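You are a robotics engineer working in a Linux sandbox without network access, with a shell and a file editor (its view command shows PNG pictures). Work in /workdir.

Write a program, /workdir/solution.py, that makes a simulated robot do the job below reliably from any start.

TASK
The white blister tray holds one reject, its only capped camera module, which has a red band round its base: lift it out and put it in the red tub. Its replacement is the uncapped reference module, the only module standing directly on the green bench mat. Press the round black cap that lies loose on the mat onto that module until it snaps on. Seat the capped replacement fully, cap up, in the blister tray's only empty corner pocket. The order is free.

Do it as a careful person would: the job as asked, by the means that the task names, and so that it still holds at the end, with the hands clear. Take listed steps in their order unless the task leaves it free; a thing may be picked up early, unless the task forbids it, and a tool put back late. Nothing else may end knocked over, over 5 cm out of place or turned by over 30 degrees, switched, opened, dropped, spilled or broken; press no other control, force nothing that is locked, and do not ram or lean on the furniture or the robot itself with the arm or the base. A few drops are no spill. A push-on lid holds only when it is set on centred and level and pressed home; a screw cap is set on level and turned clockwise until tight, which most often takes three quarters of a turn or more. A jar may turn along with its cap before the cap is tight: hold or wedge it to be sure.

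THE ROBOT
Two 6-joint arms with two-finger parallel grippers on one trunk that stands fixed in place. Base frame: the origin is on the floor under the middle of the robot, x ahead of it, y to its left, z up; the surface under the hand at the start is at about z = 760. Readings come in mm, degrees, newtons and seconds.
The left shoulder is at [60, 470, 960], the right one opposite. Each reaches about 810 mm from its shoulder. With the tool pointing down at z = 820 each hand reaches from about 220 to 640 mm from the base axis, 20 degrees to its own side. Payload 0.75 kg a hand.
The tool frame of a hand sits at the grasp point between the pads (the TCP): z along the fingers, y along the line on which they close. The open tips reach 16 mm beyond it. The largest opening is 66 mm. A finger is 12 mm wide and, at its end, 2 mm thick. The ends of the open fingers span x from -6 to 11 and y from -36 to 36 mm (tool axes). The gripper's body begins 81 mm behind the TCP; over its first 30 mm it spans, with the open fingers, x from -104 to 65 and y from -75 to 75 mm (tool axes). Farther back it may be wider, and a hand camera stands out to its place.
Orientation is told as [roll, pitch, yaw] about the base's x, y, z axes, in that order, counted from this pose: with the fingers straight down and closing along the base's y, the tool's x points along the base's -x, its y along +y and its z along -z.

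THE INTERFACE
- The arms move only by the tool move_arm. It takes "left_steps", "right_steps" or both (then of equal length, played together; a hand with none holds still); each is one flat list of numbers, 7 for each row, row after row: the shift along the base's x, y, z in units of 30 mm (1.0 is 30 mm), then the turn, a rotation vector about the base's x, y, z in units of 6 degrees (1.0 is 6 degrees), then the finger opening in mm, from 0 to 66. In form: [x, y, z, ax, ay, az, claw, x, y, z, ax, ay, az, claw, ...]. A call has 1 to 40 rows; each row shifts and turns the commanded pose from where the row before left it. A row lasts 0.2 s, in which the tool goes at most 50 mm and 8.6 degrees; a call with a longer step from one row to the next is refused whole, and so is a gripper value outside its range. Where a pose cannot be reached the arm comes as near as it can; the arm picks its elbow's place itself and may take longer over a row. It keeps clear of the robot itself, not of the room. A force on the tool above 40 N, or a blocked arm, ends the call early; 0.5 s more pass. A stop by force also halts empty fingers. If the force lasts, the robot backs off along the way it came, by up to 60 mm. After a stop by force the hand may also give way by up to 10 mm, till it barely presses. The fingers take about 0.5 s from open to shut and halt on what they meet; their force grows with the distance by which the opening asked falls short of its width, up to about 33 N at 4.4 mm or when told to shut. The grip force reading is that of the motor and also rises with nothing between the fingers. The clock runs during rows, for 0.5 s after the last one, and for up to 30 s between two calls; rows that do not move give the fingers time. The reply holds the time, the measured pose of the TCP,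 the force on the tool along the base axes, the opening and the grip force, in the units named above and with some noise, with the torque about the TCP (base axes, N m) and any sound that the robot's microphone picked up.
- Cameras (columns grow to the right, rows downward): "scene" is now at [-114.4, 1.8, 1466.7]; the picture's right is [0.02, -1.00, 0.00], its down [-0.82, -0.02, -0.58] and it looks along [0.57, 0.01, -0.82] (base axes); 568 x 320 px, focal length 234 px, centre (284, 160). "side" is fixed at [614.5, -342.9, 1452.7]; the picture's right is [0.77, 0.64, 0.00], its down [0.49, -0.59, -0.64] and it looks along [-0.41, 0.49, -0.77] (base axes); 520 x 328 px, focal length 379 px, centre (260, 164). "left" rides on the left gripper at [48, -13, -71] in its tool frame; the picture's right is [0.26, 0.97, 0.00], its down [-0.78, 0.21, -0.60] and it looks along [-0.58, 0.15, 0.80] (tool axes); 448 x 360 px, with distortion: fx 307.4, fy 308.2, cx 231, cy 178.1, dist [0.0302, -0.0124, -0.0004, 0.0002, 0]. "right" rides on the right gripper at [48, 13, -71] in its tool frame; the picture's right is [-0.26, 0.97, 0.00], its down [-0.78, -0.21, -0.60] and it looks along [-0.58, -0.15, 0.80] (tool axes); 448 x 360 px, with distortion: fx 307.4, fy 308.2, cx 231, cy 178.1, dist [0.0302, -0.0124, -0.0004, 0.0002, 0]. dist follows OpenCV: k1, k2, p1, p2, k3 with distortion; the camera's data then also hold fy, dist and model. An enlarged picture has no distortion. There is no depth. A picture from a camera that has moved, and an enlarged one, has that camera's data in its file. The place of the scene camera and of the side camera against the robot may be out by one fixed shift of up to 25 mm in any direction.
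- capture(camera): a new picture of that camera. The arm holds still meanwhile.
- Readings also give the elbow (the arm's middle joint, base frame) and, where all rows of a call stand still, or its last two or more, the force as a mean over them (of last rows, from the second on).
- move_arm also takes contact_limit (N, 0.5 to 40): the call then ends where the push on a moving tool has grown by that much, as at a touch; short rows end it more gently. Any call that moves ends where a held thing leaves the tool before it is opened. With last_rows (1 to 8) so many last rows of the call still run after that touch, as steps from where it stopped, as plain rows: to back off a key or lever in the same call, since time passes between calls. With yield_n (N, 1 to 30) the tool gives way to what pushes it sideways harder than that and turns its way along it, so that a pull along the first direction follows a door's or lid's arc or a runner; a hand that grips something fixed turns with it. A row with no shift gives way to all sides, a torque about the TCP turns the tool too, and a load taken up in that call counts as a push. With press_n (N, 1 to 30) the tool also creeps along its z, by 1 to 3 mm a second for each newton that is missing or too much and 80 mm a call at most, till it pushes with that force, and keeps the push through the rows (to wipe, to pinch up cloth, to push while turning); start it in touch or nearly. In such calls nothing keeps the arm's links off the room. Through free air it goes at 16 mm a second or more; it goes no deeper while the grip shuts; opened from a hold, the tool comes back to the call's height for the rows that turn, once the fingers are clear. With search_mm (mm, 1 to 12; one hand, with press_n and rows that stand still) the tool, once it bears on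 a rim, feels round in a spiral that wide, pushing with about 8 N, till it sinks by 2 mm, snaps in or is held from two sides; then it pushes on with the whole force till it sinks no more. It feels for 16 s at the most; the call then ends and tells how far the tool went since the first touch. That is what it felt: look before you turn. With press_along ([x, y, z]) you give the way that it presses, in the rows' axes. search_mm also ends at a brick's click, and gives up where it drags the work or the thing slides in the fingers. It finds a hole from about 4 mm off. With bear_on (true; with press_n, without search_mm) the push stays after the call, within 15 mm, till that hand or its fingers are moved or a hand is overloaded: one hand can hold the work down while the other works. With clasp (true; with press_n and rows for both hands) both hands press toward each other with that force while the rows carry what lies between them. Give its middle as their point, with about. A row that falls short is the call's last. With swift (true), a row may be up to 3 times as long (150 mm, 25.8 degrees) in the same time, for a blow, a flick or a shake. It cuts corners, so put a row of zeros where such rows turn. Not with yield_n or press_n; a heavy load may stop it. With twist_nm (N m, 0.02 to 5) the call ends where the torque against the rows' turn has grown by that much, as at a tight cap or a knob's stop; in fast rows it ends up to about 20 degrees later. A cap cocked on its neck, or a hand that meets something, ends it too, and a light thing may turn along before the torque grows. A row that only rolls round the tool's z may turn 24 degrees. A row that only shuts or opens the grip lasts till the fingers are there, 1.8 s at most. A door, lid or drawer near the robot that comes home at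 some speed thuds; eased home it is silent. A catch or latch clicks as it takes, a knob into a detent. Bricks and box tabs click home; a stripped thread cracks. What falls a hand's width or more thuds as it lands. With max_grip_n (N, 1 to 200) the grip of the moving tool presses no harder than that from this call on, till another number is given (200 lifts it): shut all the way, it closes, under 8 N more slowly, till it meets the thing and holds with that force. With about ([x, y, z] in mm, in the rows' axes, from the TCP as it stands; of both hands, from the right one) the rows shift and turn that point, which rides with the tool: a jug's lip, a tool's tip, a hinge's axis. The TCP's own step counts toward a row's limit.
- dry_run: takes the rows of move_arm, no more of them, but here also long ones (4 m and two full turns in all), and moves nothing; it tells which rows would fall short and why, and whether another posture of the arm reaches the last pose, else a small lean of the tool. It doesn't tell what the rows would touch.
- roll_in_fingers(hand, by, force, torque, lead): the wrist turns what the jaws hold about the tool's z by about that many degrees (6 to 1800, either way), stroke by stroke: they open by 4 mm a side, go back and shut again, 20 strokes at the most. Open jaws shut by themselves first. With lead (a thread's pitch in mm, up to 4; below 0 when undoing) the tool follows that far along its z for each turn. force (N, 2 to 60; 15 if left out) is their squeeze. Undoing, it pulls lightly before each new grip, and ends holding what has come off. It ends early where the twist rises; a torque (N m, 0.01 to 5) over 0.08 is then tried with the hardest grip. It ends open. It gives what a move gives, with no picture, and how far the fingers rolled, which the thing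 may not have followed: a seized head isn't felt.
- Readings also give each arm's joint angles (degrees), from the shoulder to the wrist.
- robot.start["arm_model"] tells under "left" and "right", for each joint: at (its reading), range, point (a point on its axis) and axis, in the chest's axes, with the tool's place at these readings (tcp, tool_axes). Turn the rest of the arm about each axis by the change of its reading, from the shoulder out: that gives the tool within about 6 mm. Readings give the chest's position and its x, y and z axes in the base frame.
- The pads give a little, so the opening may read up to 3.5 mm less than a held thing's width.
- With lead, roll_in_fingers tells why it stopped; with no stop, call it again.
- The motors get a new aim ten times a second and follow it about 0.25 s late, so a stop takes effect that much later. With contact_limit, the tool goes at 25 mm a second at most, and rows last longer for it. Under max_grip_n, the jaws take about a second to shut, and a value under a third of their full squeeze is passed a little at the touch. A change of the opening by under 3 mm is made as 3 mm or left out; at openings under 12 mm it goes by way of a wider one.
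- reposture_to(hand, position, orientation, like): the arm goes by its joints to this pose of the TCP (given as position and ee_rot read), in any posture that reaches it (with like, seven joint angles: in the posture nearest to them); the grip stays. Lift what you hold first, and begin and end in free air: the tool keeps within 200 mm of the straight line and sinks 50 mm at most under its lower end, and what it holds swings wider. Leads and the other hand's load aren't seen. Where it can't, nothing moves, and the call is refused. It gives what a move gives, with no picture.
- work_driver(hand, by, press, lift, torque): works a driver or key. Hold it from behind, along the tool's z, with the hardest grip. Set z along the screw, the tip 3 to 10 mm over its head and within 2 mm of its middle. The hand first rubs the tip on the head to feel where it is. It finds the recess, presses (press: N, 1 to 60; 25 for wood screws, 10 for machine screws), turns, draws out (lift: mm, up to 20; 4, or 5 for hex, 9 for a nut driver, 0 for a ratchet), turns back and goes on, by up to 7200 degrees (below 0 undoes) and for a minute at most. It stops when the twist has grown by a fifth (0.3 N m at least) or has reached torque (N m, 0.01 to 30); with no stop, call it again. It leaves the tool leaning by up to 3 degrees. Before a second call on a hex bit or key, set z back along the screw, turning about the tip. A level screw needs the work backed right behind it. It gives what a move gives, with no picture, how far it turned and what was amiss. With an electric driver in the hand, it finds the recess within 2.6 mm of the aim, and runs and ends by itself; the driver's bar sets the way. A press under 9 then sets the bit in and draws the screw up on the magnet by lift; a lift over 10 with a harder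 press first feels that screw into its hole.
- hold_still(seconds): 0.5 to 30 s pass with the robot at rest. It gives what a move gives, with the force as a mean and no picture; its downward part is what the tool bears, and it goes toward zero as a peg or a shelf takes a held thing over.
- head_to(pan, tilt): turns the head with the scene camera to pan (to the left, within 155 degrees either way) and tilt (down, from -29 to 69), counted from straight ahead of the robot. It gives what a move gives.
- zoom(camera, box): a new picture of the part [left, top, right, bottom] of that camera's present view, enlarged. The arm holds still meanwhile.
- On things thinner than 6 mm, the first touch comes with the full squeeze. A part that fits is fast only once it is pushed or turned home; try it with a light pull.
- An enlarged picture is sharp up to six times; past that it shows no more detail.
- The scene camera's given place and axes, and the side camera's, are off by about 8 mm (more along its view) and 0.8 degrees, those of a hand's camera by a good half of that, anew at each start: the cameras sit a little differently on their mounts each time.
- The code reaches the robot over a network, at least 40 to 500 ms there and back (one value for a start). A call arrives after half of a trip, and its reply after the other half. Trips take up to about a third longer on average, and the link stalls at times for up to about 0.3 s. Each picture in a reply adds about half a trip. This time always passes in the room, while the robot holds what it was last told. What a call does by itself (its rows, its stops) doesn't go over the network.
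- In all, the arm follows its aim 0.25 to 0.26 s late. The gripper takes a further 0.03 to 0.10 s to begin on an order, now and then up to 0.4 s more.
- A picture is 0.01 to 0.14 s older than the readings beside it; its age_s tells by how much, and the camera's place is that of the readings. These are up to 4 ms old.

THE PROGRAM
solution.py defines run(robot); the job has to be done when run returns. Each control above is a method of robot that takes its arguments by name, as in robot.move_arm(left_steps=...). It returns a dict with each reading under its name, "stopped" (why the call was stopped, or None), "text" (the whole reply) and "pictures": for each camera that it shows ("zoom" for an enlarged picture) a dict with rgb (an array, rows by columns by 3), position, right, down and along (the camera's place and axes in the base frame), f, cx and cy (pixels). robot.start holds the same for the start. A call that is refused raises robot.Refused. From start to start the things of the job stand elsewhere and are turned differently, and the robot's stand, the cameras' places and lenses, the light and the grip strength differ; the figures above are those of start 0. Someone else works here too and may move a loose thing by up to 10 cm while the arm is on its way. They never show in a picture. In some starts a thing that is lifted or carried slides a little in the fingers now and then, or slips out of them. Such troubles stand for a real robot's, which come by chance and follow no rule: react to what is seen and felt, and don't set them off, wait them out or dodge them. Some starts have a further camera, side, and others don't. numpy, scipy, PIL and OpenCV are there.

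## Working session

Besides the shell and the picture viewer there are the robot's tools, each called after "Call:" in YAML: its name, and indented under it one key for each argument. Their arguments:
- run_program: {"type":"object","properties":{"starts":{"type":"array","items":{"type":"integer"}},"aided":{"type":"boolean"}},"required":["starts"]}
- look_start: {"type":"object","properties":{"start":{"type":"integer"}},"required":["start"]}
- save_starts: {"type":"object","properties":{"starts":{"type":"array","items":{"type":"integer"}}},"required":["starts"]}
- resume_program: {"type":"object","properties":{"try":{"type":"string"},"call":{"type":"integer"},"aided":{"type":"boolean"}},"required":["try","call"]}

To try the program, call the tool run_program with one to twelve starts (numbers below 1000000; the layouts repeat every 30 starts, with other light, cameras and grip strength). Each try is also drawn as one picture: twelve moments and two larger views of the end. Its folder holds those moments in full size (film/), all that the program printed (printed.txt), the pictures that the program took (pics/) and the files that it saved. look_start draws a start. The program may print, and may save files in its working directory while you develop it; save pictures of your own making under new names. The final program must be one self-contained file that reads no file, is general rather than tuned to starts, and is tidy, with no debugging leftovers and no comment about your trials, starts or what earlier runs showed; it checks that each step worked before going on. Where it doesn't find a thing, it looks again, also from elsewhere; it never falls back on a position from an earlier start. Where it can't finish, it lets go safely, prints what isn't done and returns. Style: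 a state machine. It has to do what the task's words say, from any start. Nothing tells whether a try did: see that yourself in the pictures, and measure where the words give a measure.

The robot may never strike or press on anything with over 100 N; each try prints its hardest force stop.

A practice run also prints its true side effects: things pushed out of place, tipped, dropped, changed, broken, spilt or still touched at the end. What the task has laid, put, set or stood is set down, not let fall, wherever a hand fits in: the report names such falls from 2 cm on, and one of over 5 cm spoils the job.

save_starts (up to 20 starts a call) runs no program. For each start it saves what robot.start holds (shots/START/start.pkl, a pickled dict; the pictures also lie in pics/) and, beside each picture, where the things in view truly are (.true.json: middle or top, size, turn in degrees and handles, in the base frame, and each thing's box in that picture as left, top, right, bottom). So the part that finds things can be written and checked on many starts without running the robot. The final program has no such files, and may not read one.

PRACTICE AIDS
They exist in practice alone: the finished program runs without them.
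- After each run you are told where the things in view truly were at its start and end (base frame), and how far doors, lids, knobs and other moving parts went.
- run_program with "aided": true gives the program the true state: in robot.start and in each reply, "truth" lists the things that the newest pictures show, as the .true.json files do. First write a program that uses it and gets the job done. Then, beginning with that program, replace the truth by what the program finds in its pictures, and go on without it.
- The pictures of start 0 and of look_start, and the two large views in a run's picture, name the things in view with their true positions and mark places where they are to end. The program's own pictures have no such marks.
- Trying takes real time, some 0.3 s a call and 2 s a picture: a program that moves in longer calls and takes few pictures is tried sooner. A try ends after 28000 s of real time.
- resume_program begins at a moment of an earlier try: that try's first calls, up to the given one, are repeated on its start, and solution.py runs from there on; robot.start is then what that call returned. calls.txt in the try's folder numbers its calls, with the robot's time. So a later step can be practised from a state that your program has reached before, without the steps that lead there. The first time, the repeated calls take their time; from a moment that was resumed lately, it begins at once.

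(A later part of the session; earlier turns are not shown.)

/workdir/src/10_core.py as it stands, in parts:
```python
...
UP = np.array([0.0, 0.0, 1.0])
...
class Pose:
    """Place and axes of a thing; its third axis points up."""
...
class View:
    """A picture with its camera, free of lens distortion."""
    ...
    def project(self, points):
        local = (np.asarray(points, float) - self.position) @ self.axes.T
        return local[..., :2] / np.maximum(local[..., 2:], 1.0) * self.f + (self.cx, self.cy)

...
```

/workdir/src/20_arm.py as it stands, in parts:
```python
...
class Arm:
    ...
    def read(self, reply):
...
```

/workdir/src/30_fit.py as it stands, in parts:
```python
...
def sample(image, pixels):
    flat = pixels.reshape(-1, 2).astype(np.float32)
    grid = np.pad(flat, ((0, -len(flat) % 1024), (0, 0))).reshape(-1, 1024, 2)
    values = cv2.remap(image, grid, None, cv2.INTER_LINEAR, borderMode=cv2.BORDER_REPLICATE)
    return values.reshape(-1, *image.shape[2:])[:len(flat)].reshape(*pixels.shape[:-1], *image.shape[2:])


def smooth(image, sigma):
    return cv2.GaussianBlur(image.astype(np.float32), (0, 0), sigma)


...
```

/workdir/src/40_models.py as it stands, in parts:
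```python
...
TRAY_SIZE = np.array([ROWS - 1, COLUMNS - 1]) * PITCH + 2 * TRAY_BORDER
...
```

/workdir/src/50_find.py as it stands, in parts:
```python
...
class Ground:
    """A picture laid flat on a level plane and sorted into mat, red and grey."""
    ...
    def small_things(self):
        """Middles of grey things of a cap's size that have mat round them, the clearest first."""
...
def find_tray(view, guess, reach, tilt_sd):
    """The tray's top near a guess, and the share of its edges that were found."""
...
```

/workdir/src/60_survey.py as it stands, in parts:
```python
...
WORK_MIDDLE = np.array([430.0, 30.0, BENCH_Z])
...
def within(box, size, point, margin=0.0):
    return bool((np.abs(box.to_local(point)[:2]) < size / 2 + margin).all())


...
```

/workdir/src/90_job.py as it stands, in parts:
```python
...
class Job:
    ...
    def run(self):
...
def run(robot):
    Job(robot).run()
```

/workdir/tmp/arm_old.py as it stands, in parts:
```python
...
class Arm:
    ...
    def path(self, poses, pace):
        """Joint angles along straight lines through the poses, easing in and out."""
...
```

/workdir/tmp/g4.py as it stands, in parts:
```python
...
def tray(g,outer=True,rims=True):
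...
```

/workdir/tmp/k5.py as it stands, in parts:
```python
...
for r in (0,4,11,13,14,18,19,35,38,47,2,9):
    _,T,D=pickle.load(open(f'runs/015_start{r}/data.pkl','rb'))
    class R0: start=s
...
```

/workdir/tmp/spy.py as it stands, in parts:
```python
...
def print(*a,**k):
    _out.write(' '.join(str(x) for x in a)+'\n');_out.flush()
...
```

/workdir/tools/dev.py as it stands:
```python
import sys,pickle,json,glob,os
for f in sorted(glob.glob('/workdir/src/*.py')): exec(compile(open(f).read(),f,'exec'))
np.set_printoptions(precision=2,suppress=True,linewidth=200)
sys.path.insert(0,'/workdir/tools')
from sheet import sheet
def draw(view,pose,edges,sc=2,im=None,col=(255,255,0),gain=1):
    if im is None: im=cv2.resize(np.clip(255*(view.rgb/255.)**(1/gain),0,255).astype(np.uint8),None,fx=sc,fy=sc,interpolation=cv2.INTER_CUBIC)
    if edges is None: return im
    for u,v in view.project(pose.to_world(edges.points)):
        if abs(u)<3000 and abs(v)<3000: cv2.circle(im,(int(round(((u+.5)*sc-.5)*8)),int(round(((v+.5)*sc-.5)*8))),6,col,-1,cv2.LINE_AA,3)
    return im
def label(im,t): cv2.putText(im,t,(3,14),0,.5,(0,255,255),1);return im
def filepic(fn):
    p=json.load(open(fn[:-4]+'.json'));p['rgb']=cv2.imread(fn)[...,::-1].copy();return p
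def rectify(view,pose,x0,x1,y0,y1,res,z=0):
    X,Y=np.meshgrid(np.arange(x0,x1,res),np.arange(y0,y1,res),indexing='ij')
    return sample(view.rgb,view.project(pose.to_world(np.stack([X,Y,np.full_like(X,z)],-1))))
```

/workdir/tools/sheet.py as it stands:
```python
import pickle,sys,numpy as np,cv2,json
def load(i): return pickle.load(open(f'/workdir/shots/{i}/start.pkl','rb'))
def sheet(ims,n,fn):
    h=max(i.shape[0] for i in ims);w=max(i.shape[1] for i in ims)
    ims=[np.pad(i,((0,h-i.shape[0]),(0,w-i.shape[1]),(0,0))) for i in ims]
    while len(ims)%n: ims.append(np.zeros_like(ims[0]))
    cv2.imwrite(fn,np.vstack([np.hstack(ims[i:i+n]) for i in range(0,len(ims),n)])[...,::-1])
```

Call:
run_program:
  starts: [8,5]
  aided: true

```text
start 8: the program ran to its end; ended at 174 s after 159 calls; force stops 0; side effects: none; picture: runs/016_start8/film.png
truly, at the start (base frame, mm): red-banded reject module middle [432.0, -53.0, 771.0], turned -90.0 degrees; reject tub middle [372.0, 141.0, 777.0], turned 43.0 degrees; reference module middle [520.0, 179.0, 770.0], turned -123.0 degrees; fourth end pocket top [432.0, 14.0, 761.0], turned 90.0 degrees; round cap middle [432.0, -53.0, 778.0], turned -90.0 degrees; camera module middle [432.0, -120.0, 771.0], turned 90.0 degrees; camera module middle [431.0, -155.0, 771.0], turned 89.0 degrees; camera module middle [466.0, -121.0, 771.0], turned 88.0 degrees; camera module middle [466.0, -154.0, 771.0], turned 85.0 degrees; camera module middle [499.0, -87.0, 771.0], turned 98.0 degrees; camera module middle [500.0, -121.0, 771.0], turned 93.0 degrees; camera module middle [500.0, -54.0, 771.0], turned 88.0 degrees; camera module middle [500.0, -155.0, 771.0], turned 97.0 degrees; camera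 module middle [500.0, -20.0, 771.0], turned 90.0 degrees; round cap middle [470.0, 230.0, 766.0], turned -90.0 degrees; camera module middle [533.0, -87.0, 771.0], turned 98.0 degrees
truly, at the end (base frame, mm): red-banded reject module middle [429.0, 121.0, 774.0], turned -85.0 degrees; reject tub middle [428.0, 129.0, 777.0], turned 40.0 degrees; reference module middle [435.0, 10.0, 771.0], turned -147.0 degrees; fourth end pocket top [433.0, 12.0, 761.0], turned 90.0 degrees; camera module middle [433.0, -157.0, 771.0], turned 89.0 degrees; round cap middle [429.0, 121.0, 781.0], turned -85.0 degrees; camera module middle [468.0, -157.0, 771.0], turned 86.0 degrees; camera module middle [433.0, -123.0, 771.0], turned 90.0 degrees; camera module middle [468.0, -123.0, 771.0], turned 88.0 degrees; camera module middle [502.0, -157.0, 771.0], turned 97.0 degrees; camera module middle [502.0, -123.0, 771.0], turned 93.0 degrees; camera module middle [535.0, -156.0, 771.0], turned 86.0 degrees; camera module middle [501.0, -89.0, 771.0], turned 98.0 degrees; camera module middle [535.0, -123.0, 771.0], turned 90.0 degrees

start 5: the program ran to its end; ended at 652 s after 505 calls; force stops 0; side effects: reject module/cap is still touched; picture: runs/016_start5/film.png
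truly, at the start (base frame, mm): red-banded reject module middle [432.0, -153.0, 771.0], turned -90.0 degrees; reject tub middle [335.0, 30.0, 777.0], turned -59.0 degrees; reference module middle [463.0, -7.0, 770.0], turned -32.0 degrees; fourth end pocket top [432.0, -86.0, 761.0], turned 90.0 degrees; round cap middle [432.0, -153.0, 778.0], turned -90.0 degrees; camera module middle [432.0, -220.0, 771.0], turned 90.0 degrees; camera module middle [431.0, -255.0, 771.0], turned 89.0 degrees; camera module middle [466.0, -221.0, 771.0], turned 88.0 degrees; camera module middle [466.0, -254.0, 771.0], turned 85.0 degrees; camera module middle [499.0, -187.0, 771.0], turned 98.0 degrees; camera module middle [500.0, -154.0, 771.0], turned 88.0 degrees; round cap middle [470.0, 130.0, 766.0], turned -90.0 degrees; camera module middle [500.0, -221.0, 771.0], turned 93.0 degrees; camera module middle [500.0, -120.0, 771.0], turned 90.0 degrees; camera module middle [500.0, -255.0, 771.0], turned 97.0 degrees; camera module middle [499.0, -86.0, 771.0], turned 91.0 degrees
truly, at the end (base frame, mm): red-banded reject module middle [243.0, -103.0, 936.0], turned -72.0 degrees; reject tub middle [335.0, 30.0, 777.0], turned -59.0 degrees; reference module middle [435.0, -82.0, 771.0], turned -19.0 degrees; fourth end pocket top [434.0, -84.0, 761.0], turned 90.0 degrees; round cap middle [243.0, -103.0, 942.0], turned -72.0 degrees; round cap middle [435.0, -82.0, 778.0], turned -88.0 degrees; camera module middle [432.0, -218.0, 771.0], turned 89.0 degrees; camera module middle [432.0, -252.0, 771.0], turned 88.0 degrees; camera module middle [467.0, -219.0, 771.0], turned 87.0 degrees; camera module middle [501.0, -119.0, 771.0], turned 90.0 degrees; camera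 module middle [501.0, -84.0, 771.0], turned 90.0 degrees; camera module middle [501.0, -152.0, 771.0], turned 88.0 degrees; camera module middle [500.0, -185.0, 771.0], turned 98.0 degrees; camera module middle [535.0, -118.0, 771.0], turned 89.0 degrees; camera module middle [535.0, -85.0, 771.0], turned 88.0 degrees; camera module middle [534.0, -152.0, 771.0], turned 95.0 degrees
```

```bash
cd /workdir; cat runs/016_start8/log.txt | cut -c1-170; ls runs/016_start8
```

```text
== SURVEY t=0/0
  identify [ 517.50  176.00  768.00] 0.43 0.67 0.54
  identify [ 468.00  227.00  768.00] 0.87 0.41 1.0
  identify [ 583.50  269.00  768.00] 0.07 0.05 1.0
  identify [ 592.50  324.50  768.00] 0.19 0.2 1.0
survey [550.04 -71.60 771.00] [ 375.00  140.00  760.00] 0.97 [('MODULE', array([ 519.59,  175.85,  760.00])), ('CAP', array([ 469.52,  227.74,  760.00])), ('UNCLEAR', arr
route left 0.0 PRESS_CAP 20 [(476, 0), (546, 0)]
== PICK_UP t=2/6
left fingers 0.98 [ 0.87  5.39 -5.03]
  cand loose cap [ 477.02  230.74  768.00] [ 468.18  233.40  772.42] [-0.02  0.01  1.00] 1.0
  take [  74.67   15.39 -113.00] [-0.02  0.01  1.00] 1.0
  take [ 21.03  11.11 -48.01] [-0.02  0.01  1.00] 1.0
  take [ 14.23   8.11 -31.11] [-0.02  0.01  1.00] 1.0
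  take [  7.82   5.28 -21.65] [-0.03  0.00  1.00] 1.0
  take [  3.87   1.40 -11.05] [-0.02  0.00  1.00] 1.0
  grip 25.0 20.6
  held [  3.92   0.12  16.44] [-0.05 -0.08 -0.01] 25.0
== PRESS_CAP t=28/6
  cand replacement [ 516.75  183.01  780.42] [ 519.45  183.15  771.33] [-0.03  0.01  1.00] 0.84
  press [-48.48 -23.89 102.56] [ 0.01 -0.10 -0.01] 0.82 T[-54   3 101] 0 6
  press [-22.72 -12.50  65.10] [ 0.00 -0.00  0.00] 0.81 T[-25   1  62] 0 0
  press [-15.11  -6.80  53.53] [ 0.00 -0.00  0.00] 0.81 T[-15   2  50] 0 0
  press [-9.75 -4.15 40.53] [-0.00  0.00  0.00] 0.79 T[-10   1  37] 0 0
  press [-6.76 -3.58 32.37] [ 0.00 -0.00  0.00] 0.79 T[-7  0 29] 0 0
  press [-3.75 -1.74 26.62] [ 0.00  0.00  0.00] 0.8 T[-4  0 22] 0 0
  press [-1.49 -0.58 23.41] [ 0.00  0.00  0.00] 0.83 T[-1  0 19] 0 0
  press [-0.61 -0.35 14.72] [ 0.00  0.00  0.00] 0.76 T[  0   0  10] 0 0
  push 3 [ 520.00  183.30  792.90] [-9.40  4.50  4.20] False
  push 6 [ 520.00  183.70  791.00] [-4.40  1.70 11.80] False
   !! 51 heard: snap
  push 9 [ 520.00  184.60  789.40] [ 4.30 -2.40 16.30] True
  press [-1.90 -0.59 13.45] [-0.01  0.09 -0.00] 0.79 T[ 0  1  6] 4 6
== SURVEY t=57/6
  identify [ 523.50  176.00  768.00] 0.76 0.66 0.03
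  identify [ 588.00  270.50  768.00] 0.22 0.03 1.0
  identify [ 592.50  315.50  768.00] 0.22 0.21 1.0
survey [550.05 -71.61 771.00] [ 430.00  127.50  760.00] 0.93 [('CAPPED', array([ 520.12,  175.74,  760.00])), ('UNCLEAR', array([ 588.00,  270.50,  760.00])), ('UNCLEAR',
route left 0.5 SEAT 20 [(546, 0), (589, -15)]
== PICK_UP t=61/6
  cand capped module [ 524.48  180.04  779.33] [ 522.19  180.76  783.02] [-0.04  0.01  1.00] 0.97
  take [  71.17   28.98 -122.46] [-0.04  0.01  1.00] 0.98
  take [ 14.76  12.79 -50.64] [-0.04  0.01  1.00] 0.98
  take [ 14.85   5.81 -34.23] [-0.04  0.01  1.00] 0.98
  take [  9.99   3.96 -17.79] [-0.04  0.01  1.00] 0.97
  take [  3.52   2.10 -11.00] [-0.04  0.01  1.00] 0.97
  grip 23.3 21.2
  held [ 3.12 -0.28 18.68] [ 0.01  0.00  0.00] 23.3
== SEAT t=85/6
  tray [551.55 -70.43 784.15] [-0.02  0.02  1.00] 0.74
  seat [-54.60  -9.86  91.72] [-0.00  0.02 -0.00] 0.76 T[-41  34 115] None 1
  seat [-22.56  -9.30  46.66] [ 0.00  0.00  0.00] 0.72 T[-21  10  68] None 1
  seat [-15.20  -5.97  32.10] [ 0.01  0.00  0.00] 0.68 T[-13   7  53] None 1
  seat [-8.52 -4.02 20.50] [-0.00  0.00 -0.00] 0.73 T[-8  3 41] None 0
  seat [-5.63 -3.09 12.19] [ 0.00  0.00  0.00] 0.68 T[-5  2 33] None 1
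  seat [-2.90 -0.58  4.25] [ 0.00 -0.00  0.00] 0.63 T[-2  1 24] None 0
  lower 2.2 [-8.70  9.40  4.00]
  lower 3.9 [-9.50 10.70  3.60]
  lower 2.7 [-5.90  5.90  5.70]
  lower 0.4 [-7.90  8.20  8.20]
  seat [ 1.72  0.45 -9.69] [-0.00  0.00 -0.00] 0.66 T[ 2 -2 10] None 0
  push 3 [ 433.20   14.90  793.60] [-6.00  6.40 10.80] False
  seat [ 1.70  0.42 -9.90] [-0.00 -0.00 -0.00] 0.65 T[ 2 -2 10] None 0
== SURVEY t=115/6
  identify [ 585.00  267.50  768.00] 0.05 0.04 1.0
  identify [ 592.50  213.50  768.00] 0.19 0.25 1.0
  identify [ 592.50  315.50  768.00] 0.19 0.14 1.0
survey [551.36 -73.31 771.00] [ 430.00  127.50  760.00] 0.94 [('UNCLEAR', array([ 585.00,  267.50,  760.00])), ('UNCLEAR', array([ 592.50,  213.50,  760.00])), ('UNCLEAR'
route left 0.6 DISCARD 28 [(645, 0), (504, 0)]
== PICK_UP t=119/6
  tray [553.30 -73.49 783.11] [-0.02  0.01  1.00] 0.79
  take [  83.34   29.58 -113.29] [-0.02  0.01  1.00] 0.93
  take [ 18.17   8.55 -49.65] [-0.02  0.01  1.00] 0.92
  take [ 15.17   8.02 -31.70] [-0.02  0.01  1.00] 0.92
  take [  7.93   3.66 -21.80] [-0.02  0.01  1.00] 0.92
  take [ 4.65  1.23 -8.81] [-0.02  0.01  1.00] 0.88
  grip 23.1 21.1
  held [ 3.81 -0.08 19.91] [-0.01 -0.02 -0.00] 23.1
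== DISCARD t=146/6
  tub [ 432.40  130.00  769.09] 0.43
  tub [ 429.90  130.00  769.09] 0.53
  lower 2.6 [-7.20  4.80  5.20]
  lower 3.8 [-9.30  6.50  4.40]
  lower 0.7 [-9.00  7.30  7.90]
== SURVEY t=168/6
  identify [ 585.00  269.00  768.00] 0.06 0.04 1.0
survey [551.96 -73.55 771.00] [ 430.00  127.50  760.00] 0.92 [('UNCLEAR', array([ 585.00,  269.00,  760.00]))]
== FINISH t=171/6
calls 159 pics 81 cpu 16
calls.txt
data.pkl
film
film.png
log.txt
pics
printed.txt
solution.py
```

View /workdir/runs/016_start8/film.png

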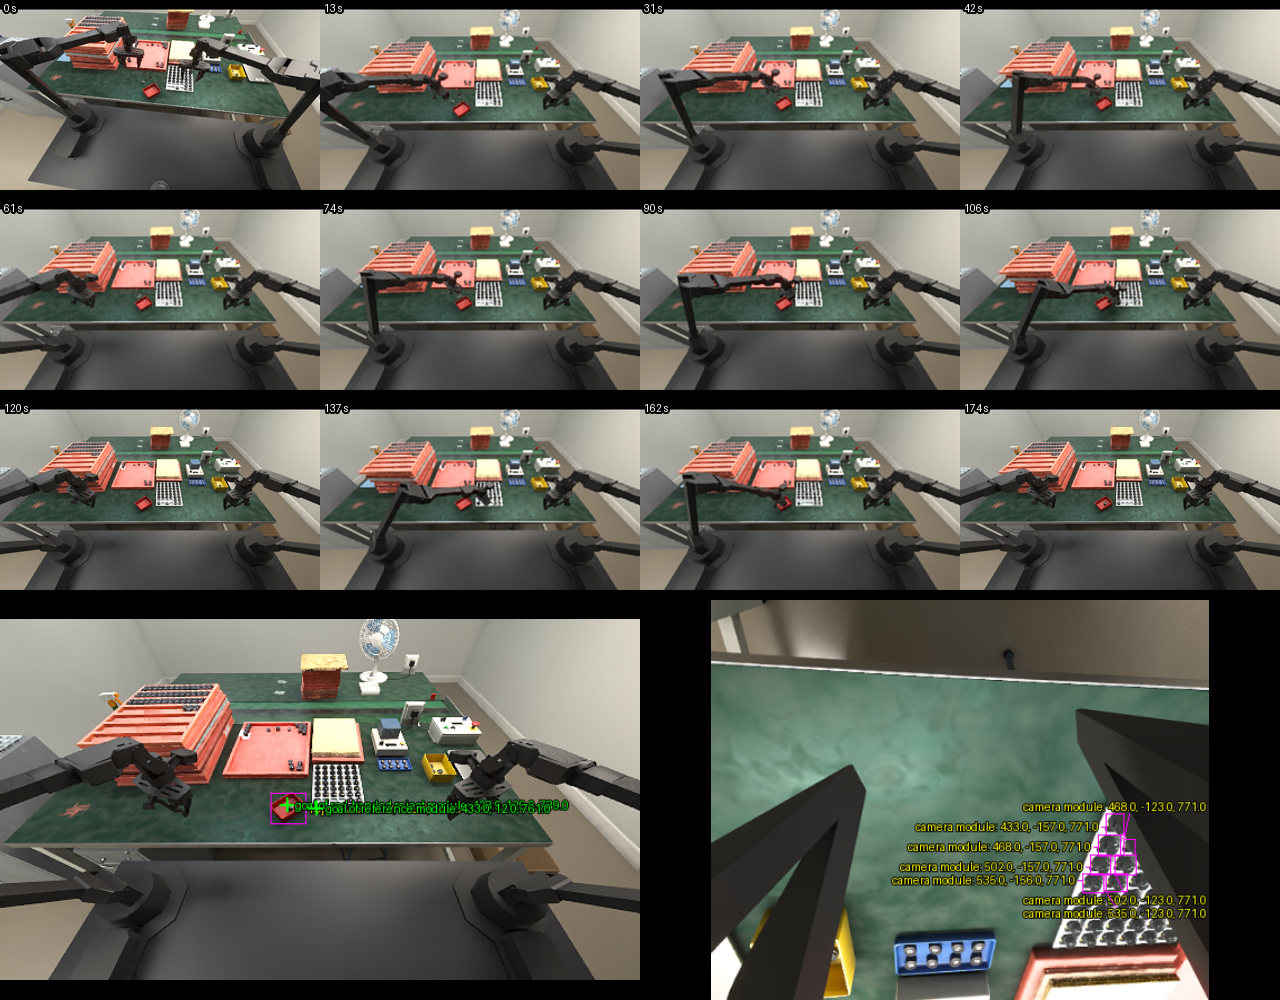

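```bash
cd /workdir && grep -v identify runs/016_start5/log.txt | cut -c1-150 | sed -n '1,110p'; tail -3 runs/016_start5/log.txt
```

```text
== SURVEY t=0/0
survey [ 544.96 -165.95  771.00] [ 332.50   35.00  760.00] 0.94 [('MODULE', array([458.08,  -2.51, 760.00])), ('CAP', array([ 464.16,  133.87,  760.00
route left 0.1 PRESS_CAP 20 [(526, 0), (618, 0)]
== PICK_UP t=3/6
left fingers 0.99 [ 6.27  6.73 -2.82]
  cand loose cap [ 467.16  136.87  768.00] [ 463.34  139.20  765.91] [-0.00 -0.03  1.00] 1.0
  take [  79.55   16.02 -112.16] [-0.00 -0.03  1.00] 1.0
  take [ 24.29  10.41 -44.96] [-0.00 -0.03  1.00] 1.0
  take [ 15.46   6.73 -32.89] [-0.00 -0.03  1.00] 1.0
  take [ 10.71   3.11 -19.60] [-0.00 -0.03  1.00] 1.0
  take [  4.92   1.72 -10.06] [-0.01 -0.03  1.00] 1.0
  grip 24.2 24.1
  held [ 4.90 -1.02 13.22] [-0.02 -0.15 -0.02] 24.2
== PRESS_CAP t=32/6
  cand replacement [ 460.27    1.32  773.91] [ 461.13    2.56  765.13] [-0.02 -0.02  1.00] 0.89
  press [-43.17 -29.91 109.48] [ 0.15 -0.18 -0.03] 0.9 T[-53  12 107] 0 14
  press [-21.53 -10.88  68.12] [ 0.01  0.00  0.00] 0.83 T[-23  10  65] 0 1
  press [-15.54  -8.23  52.71] [ 0.00  0.00  0.00] 0.85 T[-16   7  49] 0 0
  press [-7.53 -4.27 39.34] [-0.00 -0.00 -0.00] 0.88 T[-8  4 35] 0 0
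  press [-5.62 -2.39 33.87] [-0.00  0.00  0.00] 0.87 T[-5  3 30] 0 0
  press [-3.37 -2.07 27.29] [-0.00  0.00  0.00] 0.88 T[-4  2 23] 0 1
  press [-1.00 -1.01 23.38] [-0.00  0.00  0.00] 0.89 T[-1  1 19] 0 1
  press [  2.25   0.20  16.01] [-0.01  0.00  0.00] 0.68 T[ 2 -1 11] 0 1
  push 3 [466.50  -4.40 791.00] [ 6.60 -6.60 10.00] False
  push 6 [467.20  -3.60 790.70] [ 11.30 -12.00  14.60] False
  push 9 [467.40  -3.20 790.50] [ 12.40 -11.20  19.60] False
   !! 52 heard: snap
  push 12 [464.60  -2.00 786.30] [ 5.70 -8.10 18.70] True
  press [-2.99 -0.24 15.17] [-0.02  0.03  0.00] 0.68 T[ 1  1  8] 1 2
== SURVEY t=66/6
survey [ 544.94 -165.95  771.00] [ 332.50   35.00  760.00] 0.94 [('CAPPED', array([458.62,  -4.61, 760.00])), ('UNCLEAR', array([ 667.50,  371.00,  76
route right 0.0 SEAT 20 [(613, 0), (534, 0)]
== PICK_UP t=70/6
right fingers 0.96 [ 3.70  2.24  1.81]
  cand capped module [460.12 -18.11 768.00] [458.06 -18.78 769.37] [ 0.03  0.01  1.00] 0.94
  take [  60.05  -31.85 -115.45] [ 0.03  0.01  1.00] 0.94
  take [ 29.71   7.40 -44.79] [ 0.03  0.01  1.00] 0.91
  take [ 16.08   6.08 -31.71] [ 0.03  0.01  1.00] 0.91
  take [ 11.55   3.15 -19.06] [ 0.03  0.01  1.00] 0.91
  take [ 5.52  1.56 -9.34] [ 0.03  0.01  1.00] 0.91
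  grip 23.4 24.3
  held [  6.58   0.40  18.83] [ 0.02  0.01 -0.00] 23.4
== SEAT t=70/98
  tray [ 544.09 -105.67  762.22] [ 0.04 -0.00  1.00] 0.36
  tray [ 543.24 -124.66  759.10] [ 0.03 -0.00  1.00] 0.39
  tray [ 538.55 -181.57  763.68] [ 0.03  0.01  1.00] 0.84
  seat [ -7.29  15.89 153.46] [ 0.00 -0.01 -0.00] 0.84 T[-20   4 171] None 1
  seat [-29.12  -7.55  48.10] [ 0.00 -0.00 -0.00] 0.86 T[-14 -26  66] None 1
  seat [-15.91  -5.15  30.17] [ 0.00  0.00 -0.00] 0.79 T[ -6 -14  49] None 0
  seat [-9.22 -4.11 19.93] [ 0.00  0.00 -0.00] 0.82 T[-2 -9 39] None 0
  seat [-6.19 -2.31 12.37] [ 0.00  0.00 -0.00] 0.88 T[-1 -5 32] None 1
  seat [-2.71 -0.55  4.95] [ 0.00  0.00 -0.00] 0.93 T[ 0 -1 24] None 1
  lower 3.9 [-11.90 -12.00   4.50]
  lower 2.9 [-8.10 -8.10  4.90]
  lower 1.0 [-7.20 -8.30  7.30]
  seat [ 0.42  0.20 -9.11] [-0.00  0.00  0.00] 0.99 T[  1   1  10] None 0
  push 3 [435.40 -87.60 792.60] [-12.00 -13.10  10.50] False
  seat [ 0.28  0.29 -9.15] [-0.00  0.01  0.00] 0.99 T[  1   1  10] None 1
== SURVEY t=70/136
survey [ 545.86 -164.89  771.00] [ 332.50   35.00  760.00] 0.94 [('UNCLEAR', array([ 666.00,  371.00,  760.00])), ('UNCLEAR', array([ 738.00,  371.00,
route right 0.0 DISCARD 20 [(489, 0), (574, 0)]
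== PICK_UP t=70/140
  tray [ 545.05 -181.63  760.66] [ 0.04  0.01  1.00] 0.86
  take [  69.51  -17.52 -118.51] [ 0.04  0.01  1.00] 0.95
  take [ 30.16   8.05 -44.53] [ 0.04  0.01  1.00] 0.98
  take [ 16.43   5.87 -31.01] [ 0.04  0.01  1.00] 0.98
  take [ 10.51   3.34 -19.58] [ 0.04  0.01  1.00] 0.97
  take [  5.09   1.72 -10.24] [ 0.04  0.01  1.00] 0.94
  grip 23.0 24.3
  held [  4.84   0.41  18.58] [ 0.01 -0.01 -0.00] 23.0
== DISCARD t=70/164
  tub [ 342.62   28.30  753.53] 0.39
  tub [ 332.62   23.30  753.53] 0.44
  tub [ 342.62   20.80  753.53] 0.26
  tub [ 330.12   15.80  753.53] 0.3
DISCARD: the right hand does not see the tub
== RECOVER t=70/176
  lower 4.0 [-7.20 -9.70  5.40]
  lower 1.1 [ -8.20 -10.20   7.20]
== SURVEY t=70/194
survey [ 546.14 -164.73  771.00] [ 332.50   35.00  760.00] 0.94 [('CAPPED', array([ 342.15, -148.57,  760.00])), ('UNCLEAR', array([ 663.00,  369.50, 
route right 0.0 DISCARD 20 [(428, 0), (574, 0)]
== PICK_UP t=70/197
  cand capped module [ 348.27 -158.77  761.53] [ 341.09 -163.39  769.49] [ 0.04  0.02  1.00] 1.0
  take [  67.70  -18.68 -110.36] [ 0.04  0.02  1.00] 1.0
  take [ 29.12  10.40 -45.06] [ 0.04  0.01  1.00] 1.0
  take [ 16.87   4.62 -30.43] [ 0.04  0.01  1.00] 1.0
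  take [ 10.00   4.77 -19.69] [ 0.04  0.01  1.00] 1.0
  take [ 3.64  0.90 -9.79] [ 0.04  0.01  1.00] 1.0
  grip 23.0 23.8
  held [  3.62   0.32  19.46] [ 0.00  0.01 -0.00] 23.0
== DISCARD t=70/221
  tub [ 338.51   24.99  757.50] 0.4
  tub [ 336.01   24.99  757.50] 0.43
  tub [ 328.51   19.99  757.50] 0.27
  tub [ 328.51   12.49  757.50] 0.3
DISCARD: the right hand does not see the tub
== RECOVER t=70/233
  lower 3.2 [-7.40 -9.10  5.80]
  lower 3.4 [-7.80 -8.30  5.90]
  lower 1.8 [-8.20 -9.80  8.70]
  lower 0.2 [-12.10 -12.20  13.40]
== SURVEY t=70/254
survey [ 546.14 -164.73  771.00] [ 332.50   35.00  760.00] 0.94 [('CAPPED', array([ 341.05, -152.60,  760.00])), ('UNCLEAR', array([ 666.00,  371.00, 
route right 0.0 DISCARD 20 [(424, 0), (574, 0)]
== PICK_UP t=70/257
  cand capped module [ 345.55 -163.11  765.50] [ 339.85 -167.19  769.83] [ 0.03  0.02  1.00] 1.0
  take [  70.24  -16.60 -113.02] [ 0.04  0.02  1.00] 1.0
  take [ 30.01   7.73 -45.83] [ 0.04  0.01  1.00] 1.0
  take [ 15.91   4.74 -30.56] [ 0.04  0.01  1.00] 1.0
  tub [ 328.13   10.31  757.58] 0.3
DISCARD: the right hand does not see the tub
calls 505 pics 239 cpu 41
```

```bash
cd /workdir && cat > tools/pics.py <<'E'
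import sys,pickle,re;sys.path.insert(0,'/workdir/tools')
from sheet import *
# usage: pics.py out ncols run:regex[:slice] ...
ims=[]
for spec in sys.argv[3:]:
    run,rx,*sl=spec.split('@')
    m,T,data=pickle.load(open('runs/'+run+'/data.pkl','rb'))
    sel=[(i,d) for i,d in enumerate(data) if re.search(rx,d['tag']+(' wide' if d['pic'].get('dist') is not None else ' zoom'))]
    if sl: sel=eval('sel['+sl[0]+']')
    for i,d in sel:
        im=d['pic']['rgb'].copy();cv2.putText(im,f"{run[4:]} {i} n{d.get('n')} {d['tag']}",(3,12),0,.42,(255,255,0),1);ims.append(im)
sheet(ims,int(sys.argv[2]),sys.argv[1]);print(len(ims))
E
python3 tools/pics.py tmp/a.png 4 '016_start5@SEAT.*wide@:4' '016_start5@DISCARD.*wide@:4' '016_start8@SEAT.*wide@0:7:2'
```

```text
12
```

View /workdir/tmp/a.png

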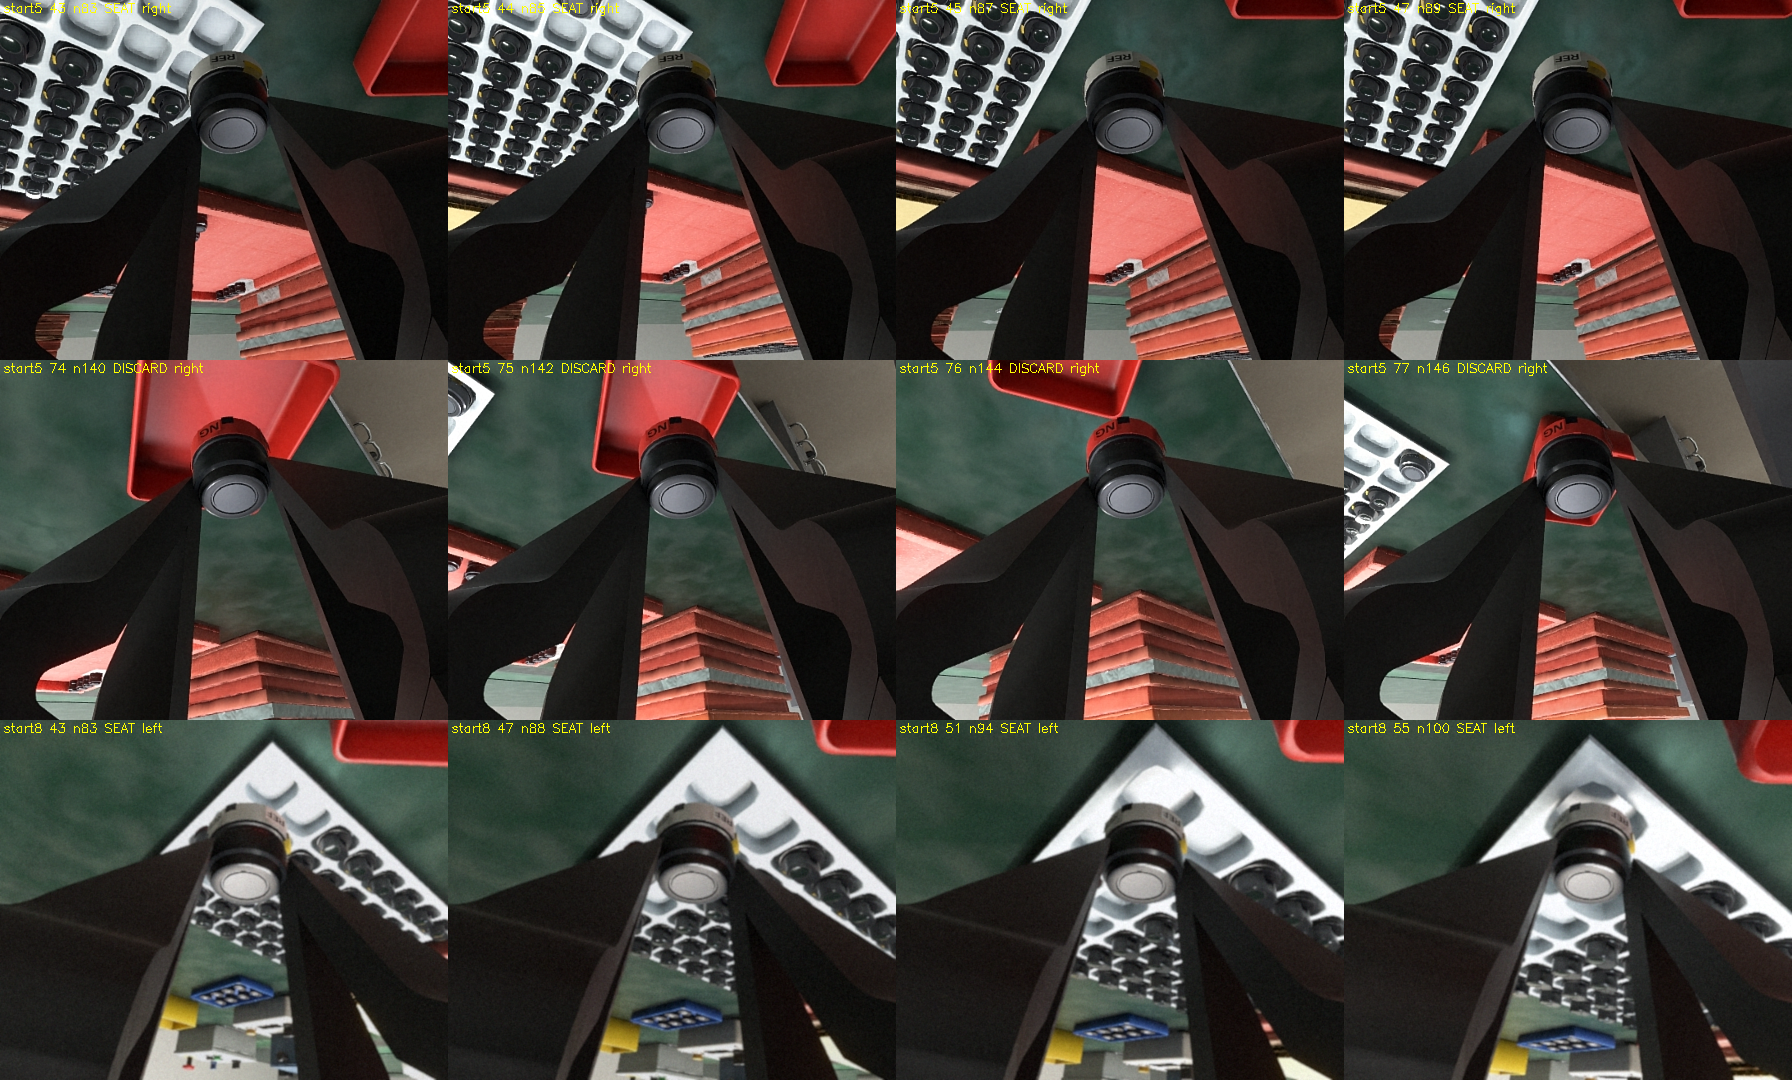

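```bash
cd /workdir && cat > tmp/k6.py <<'E'
exec(open('tools/dev.py').read())
for r in (0,4,11,13,14,18,19,35,38,47,2,9):
    _,T,D=pickle.load(open(f'runs/015_start{r}/data.pkl','rb'))
    true=T['fourth end pocket']+[118.1,-84.4,10]
    z=View(D[2]['pic']);tray,sh=find_tray(z,Pose(true),50,.3);off=tray.origin-true
    v=View(D[1]['pic']);g=Ground(v,WORK_MIDDLE+UP*(8+off[2]),400)
    B=sample(smooth(v.rgb.mean(2),.7),v.project(g.points))
    o=[]
    for p in g.small_things():
        if within(tray,TRAY_SIZE,p,5): continue
        d=np.linalg.norm(g.points-p,axis=-1);ring=np.median(B[(d>23)&(d<29)])
        o.append(f"{(p-off)[:2].round()} {np.percentile(B[d<14],8)/ring:.2f} {np.percentile(B[d<14],95)/ring:.2f}")
    print(r,*o[:7],sep=' | ')
E
python3 tmp/k6.py
```

```text
0 | [469. 131.] 0.63 2.17 | [407.  35.] 0.20 1.82 | [754. 359.] 0.90 1.17 | [740. 359.] 1.10 1.37 | [670. 359.] 0.89 1.73
4 | [487.  40.] 0.18 1.87 | [419. 180.] 0.71 2.51 | [ 220. -288.] 0.54 3.33 | [220. 348.] 0.55 2.98
11 | [418. 178.] 0.94 2.27 | [295. 163.] 0.31 1.98 | [ 731. -341.] 0.91 2.79 | [532. 220.] 0.70 1.28 | [509. 250.] 1.06 1.16 | [560. 397.] 0.90 1.05 | [542. 163.] 0.56 1.44
13 | [470. 230.] 0.19 1.92 | [418. 280.] 0.67 2.24 | [215. 322.] 0.34 2.92 | [ 220. -296.] 0.59 3.00
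14 | [464.  78.] 0.88 2.45 | [392. 126.] 0.28 1.48 | [728. 308.] 0.96 1.92 | [662. 308.] 0.91 2.09
18 | [502. 189.] 0.23 1.73 | [522. 131.] 0.98 2.33 | [639. 174.] 0.58 1.25 | [705. 365.] 0.92 1.29 | [646. 228.] 0.46 1.24 | [648. 116.] 0.61 1.28
19 | [483. 210.] 0.20 2.23 | [420. 178.] 0.88 2.84 | [697. 412.] 1.07 1.44 | [622. 418.] 0.93 1.13
35 | [467. 129.] 0.86 2.29 | [462.  -9.] 0.18 1.51 | [590. 173.] 0.48 1.13 | [656. 368.] 0.90 1.27 | [752. 375.] 1.04 1.17 | [705. 369.] 0.87 1.04 | [596. 225.] 0.45 0.95
38 | [521. 179.] 0.15 1.61 | [470. 230.] 0.66 2.41 | [593. 277.] 0.53 1.29 | [ 775. -281.] 0.94 3.16
47 | [429. -55.] 0.19 1.52 | [418.  80.] 0.58 2.53 | [625. 316.] 0.97 1.12 | [700. 316.] 1.04 1.18 | [543. 124.] 0.48 1.36 | [658. 311.] 0.85 1.41 | [598. 308.] 0.91 3.38
2 | [496.   7.] 0.14 1.55 | [522.  81.] 1.03 2.46 | [640. 124.] 0.46 1.29 | [711. 313.] 0.93 1.39 | [735. 318.] 0.99 1.10 | [649. 180.] 0.48 1.12
9 | [ 318. -102.] 0.42 2.13 | [418.  79.] 1.00 2.61 | [688. 312.] 1.00 3.40 | [754. 351.] 0.73 1.71
```

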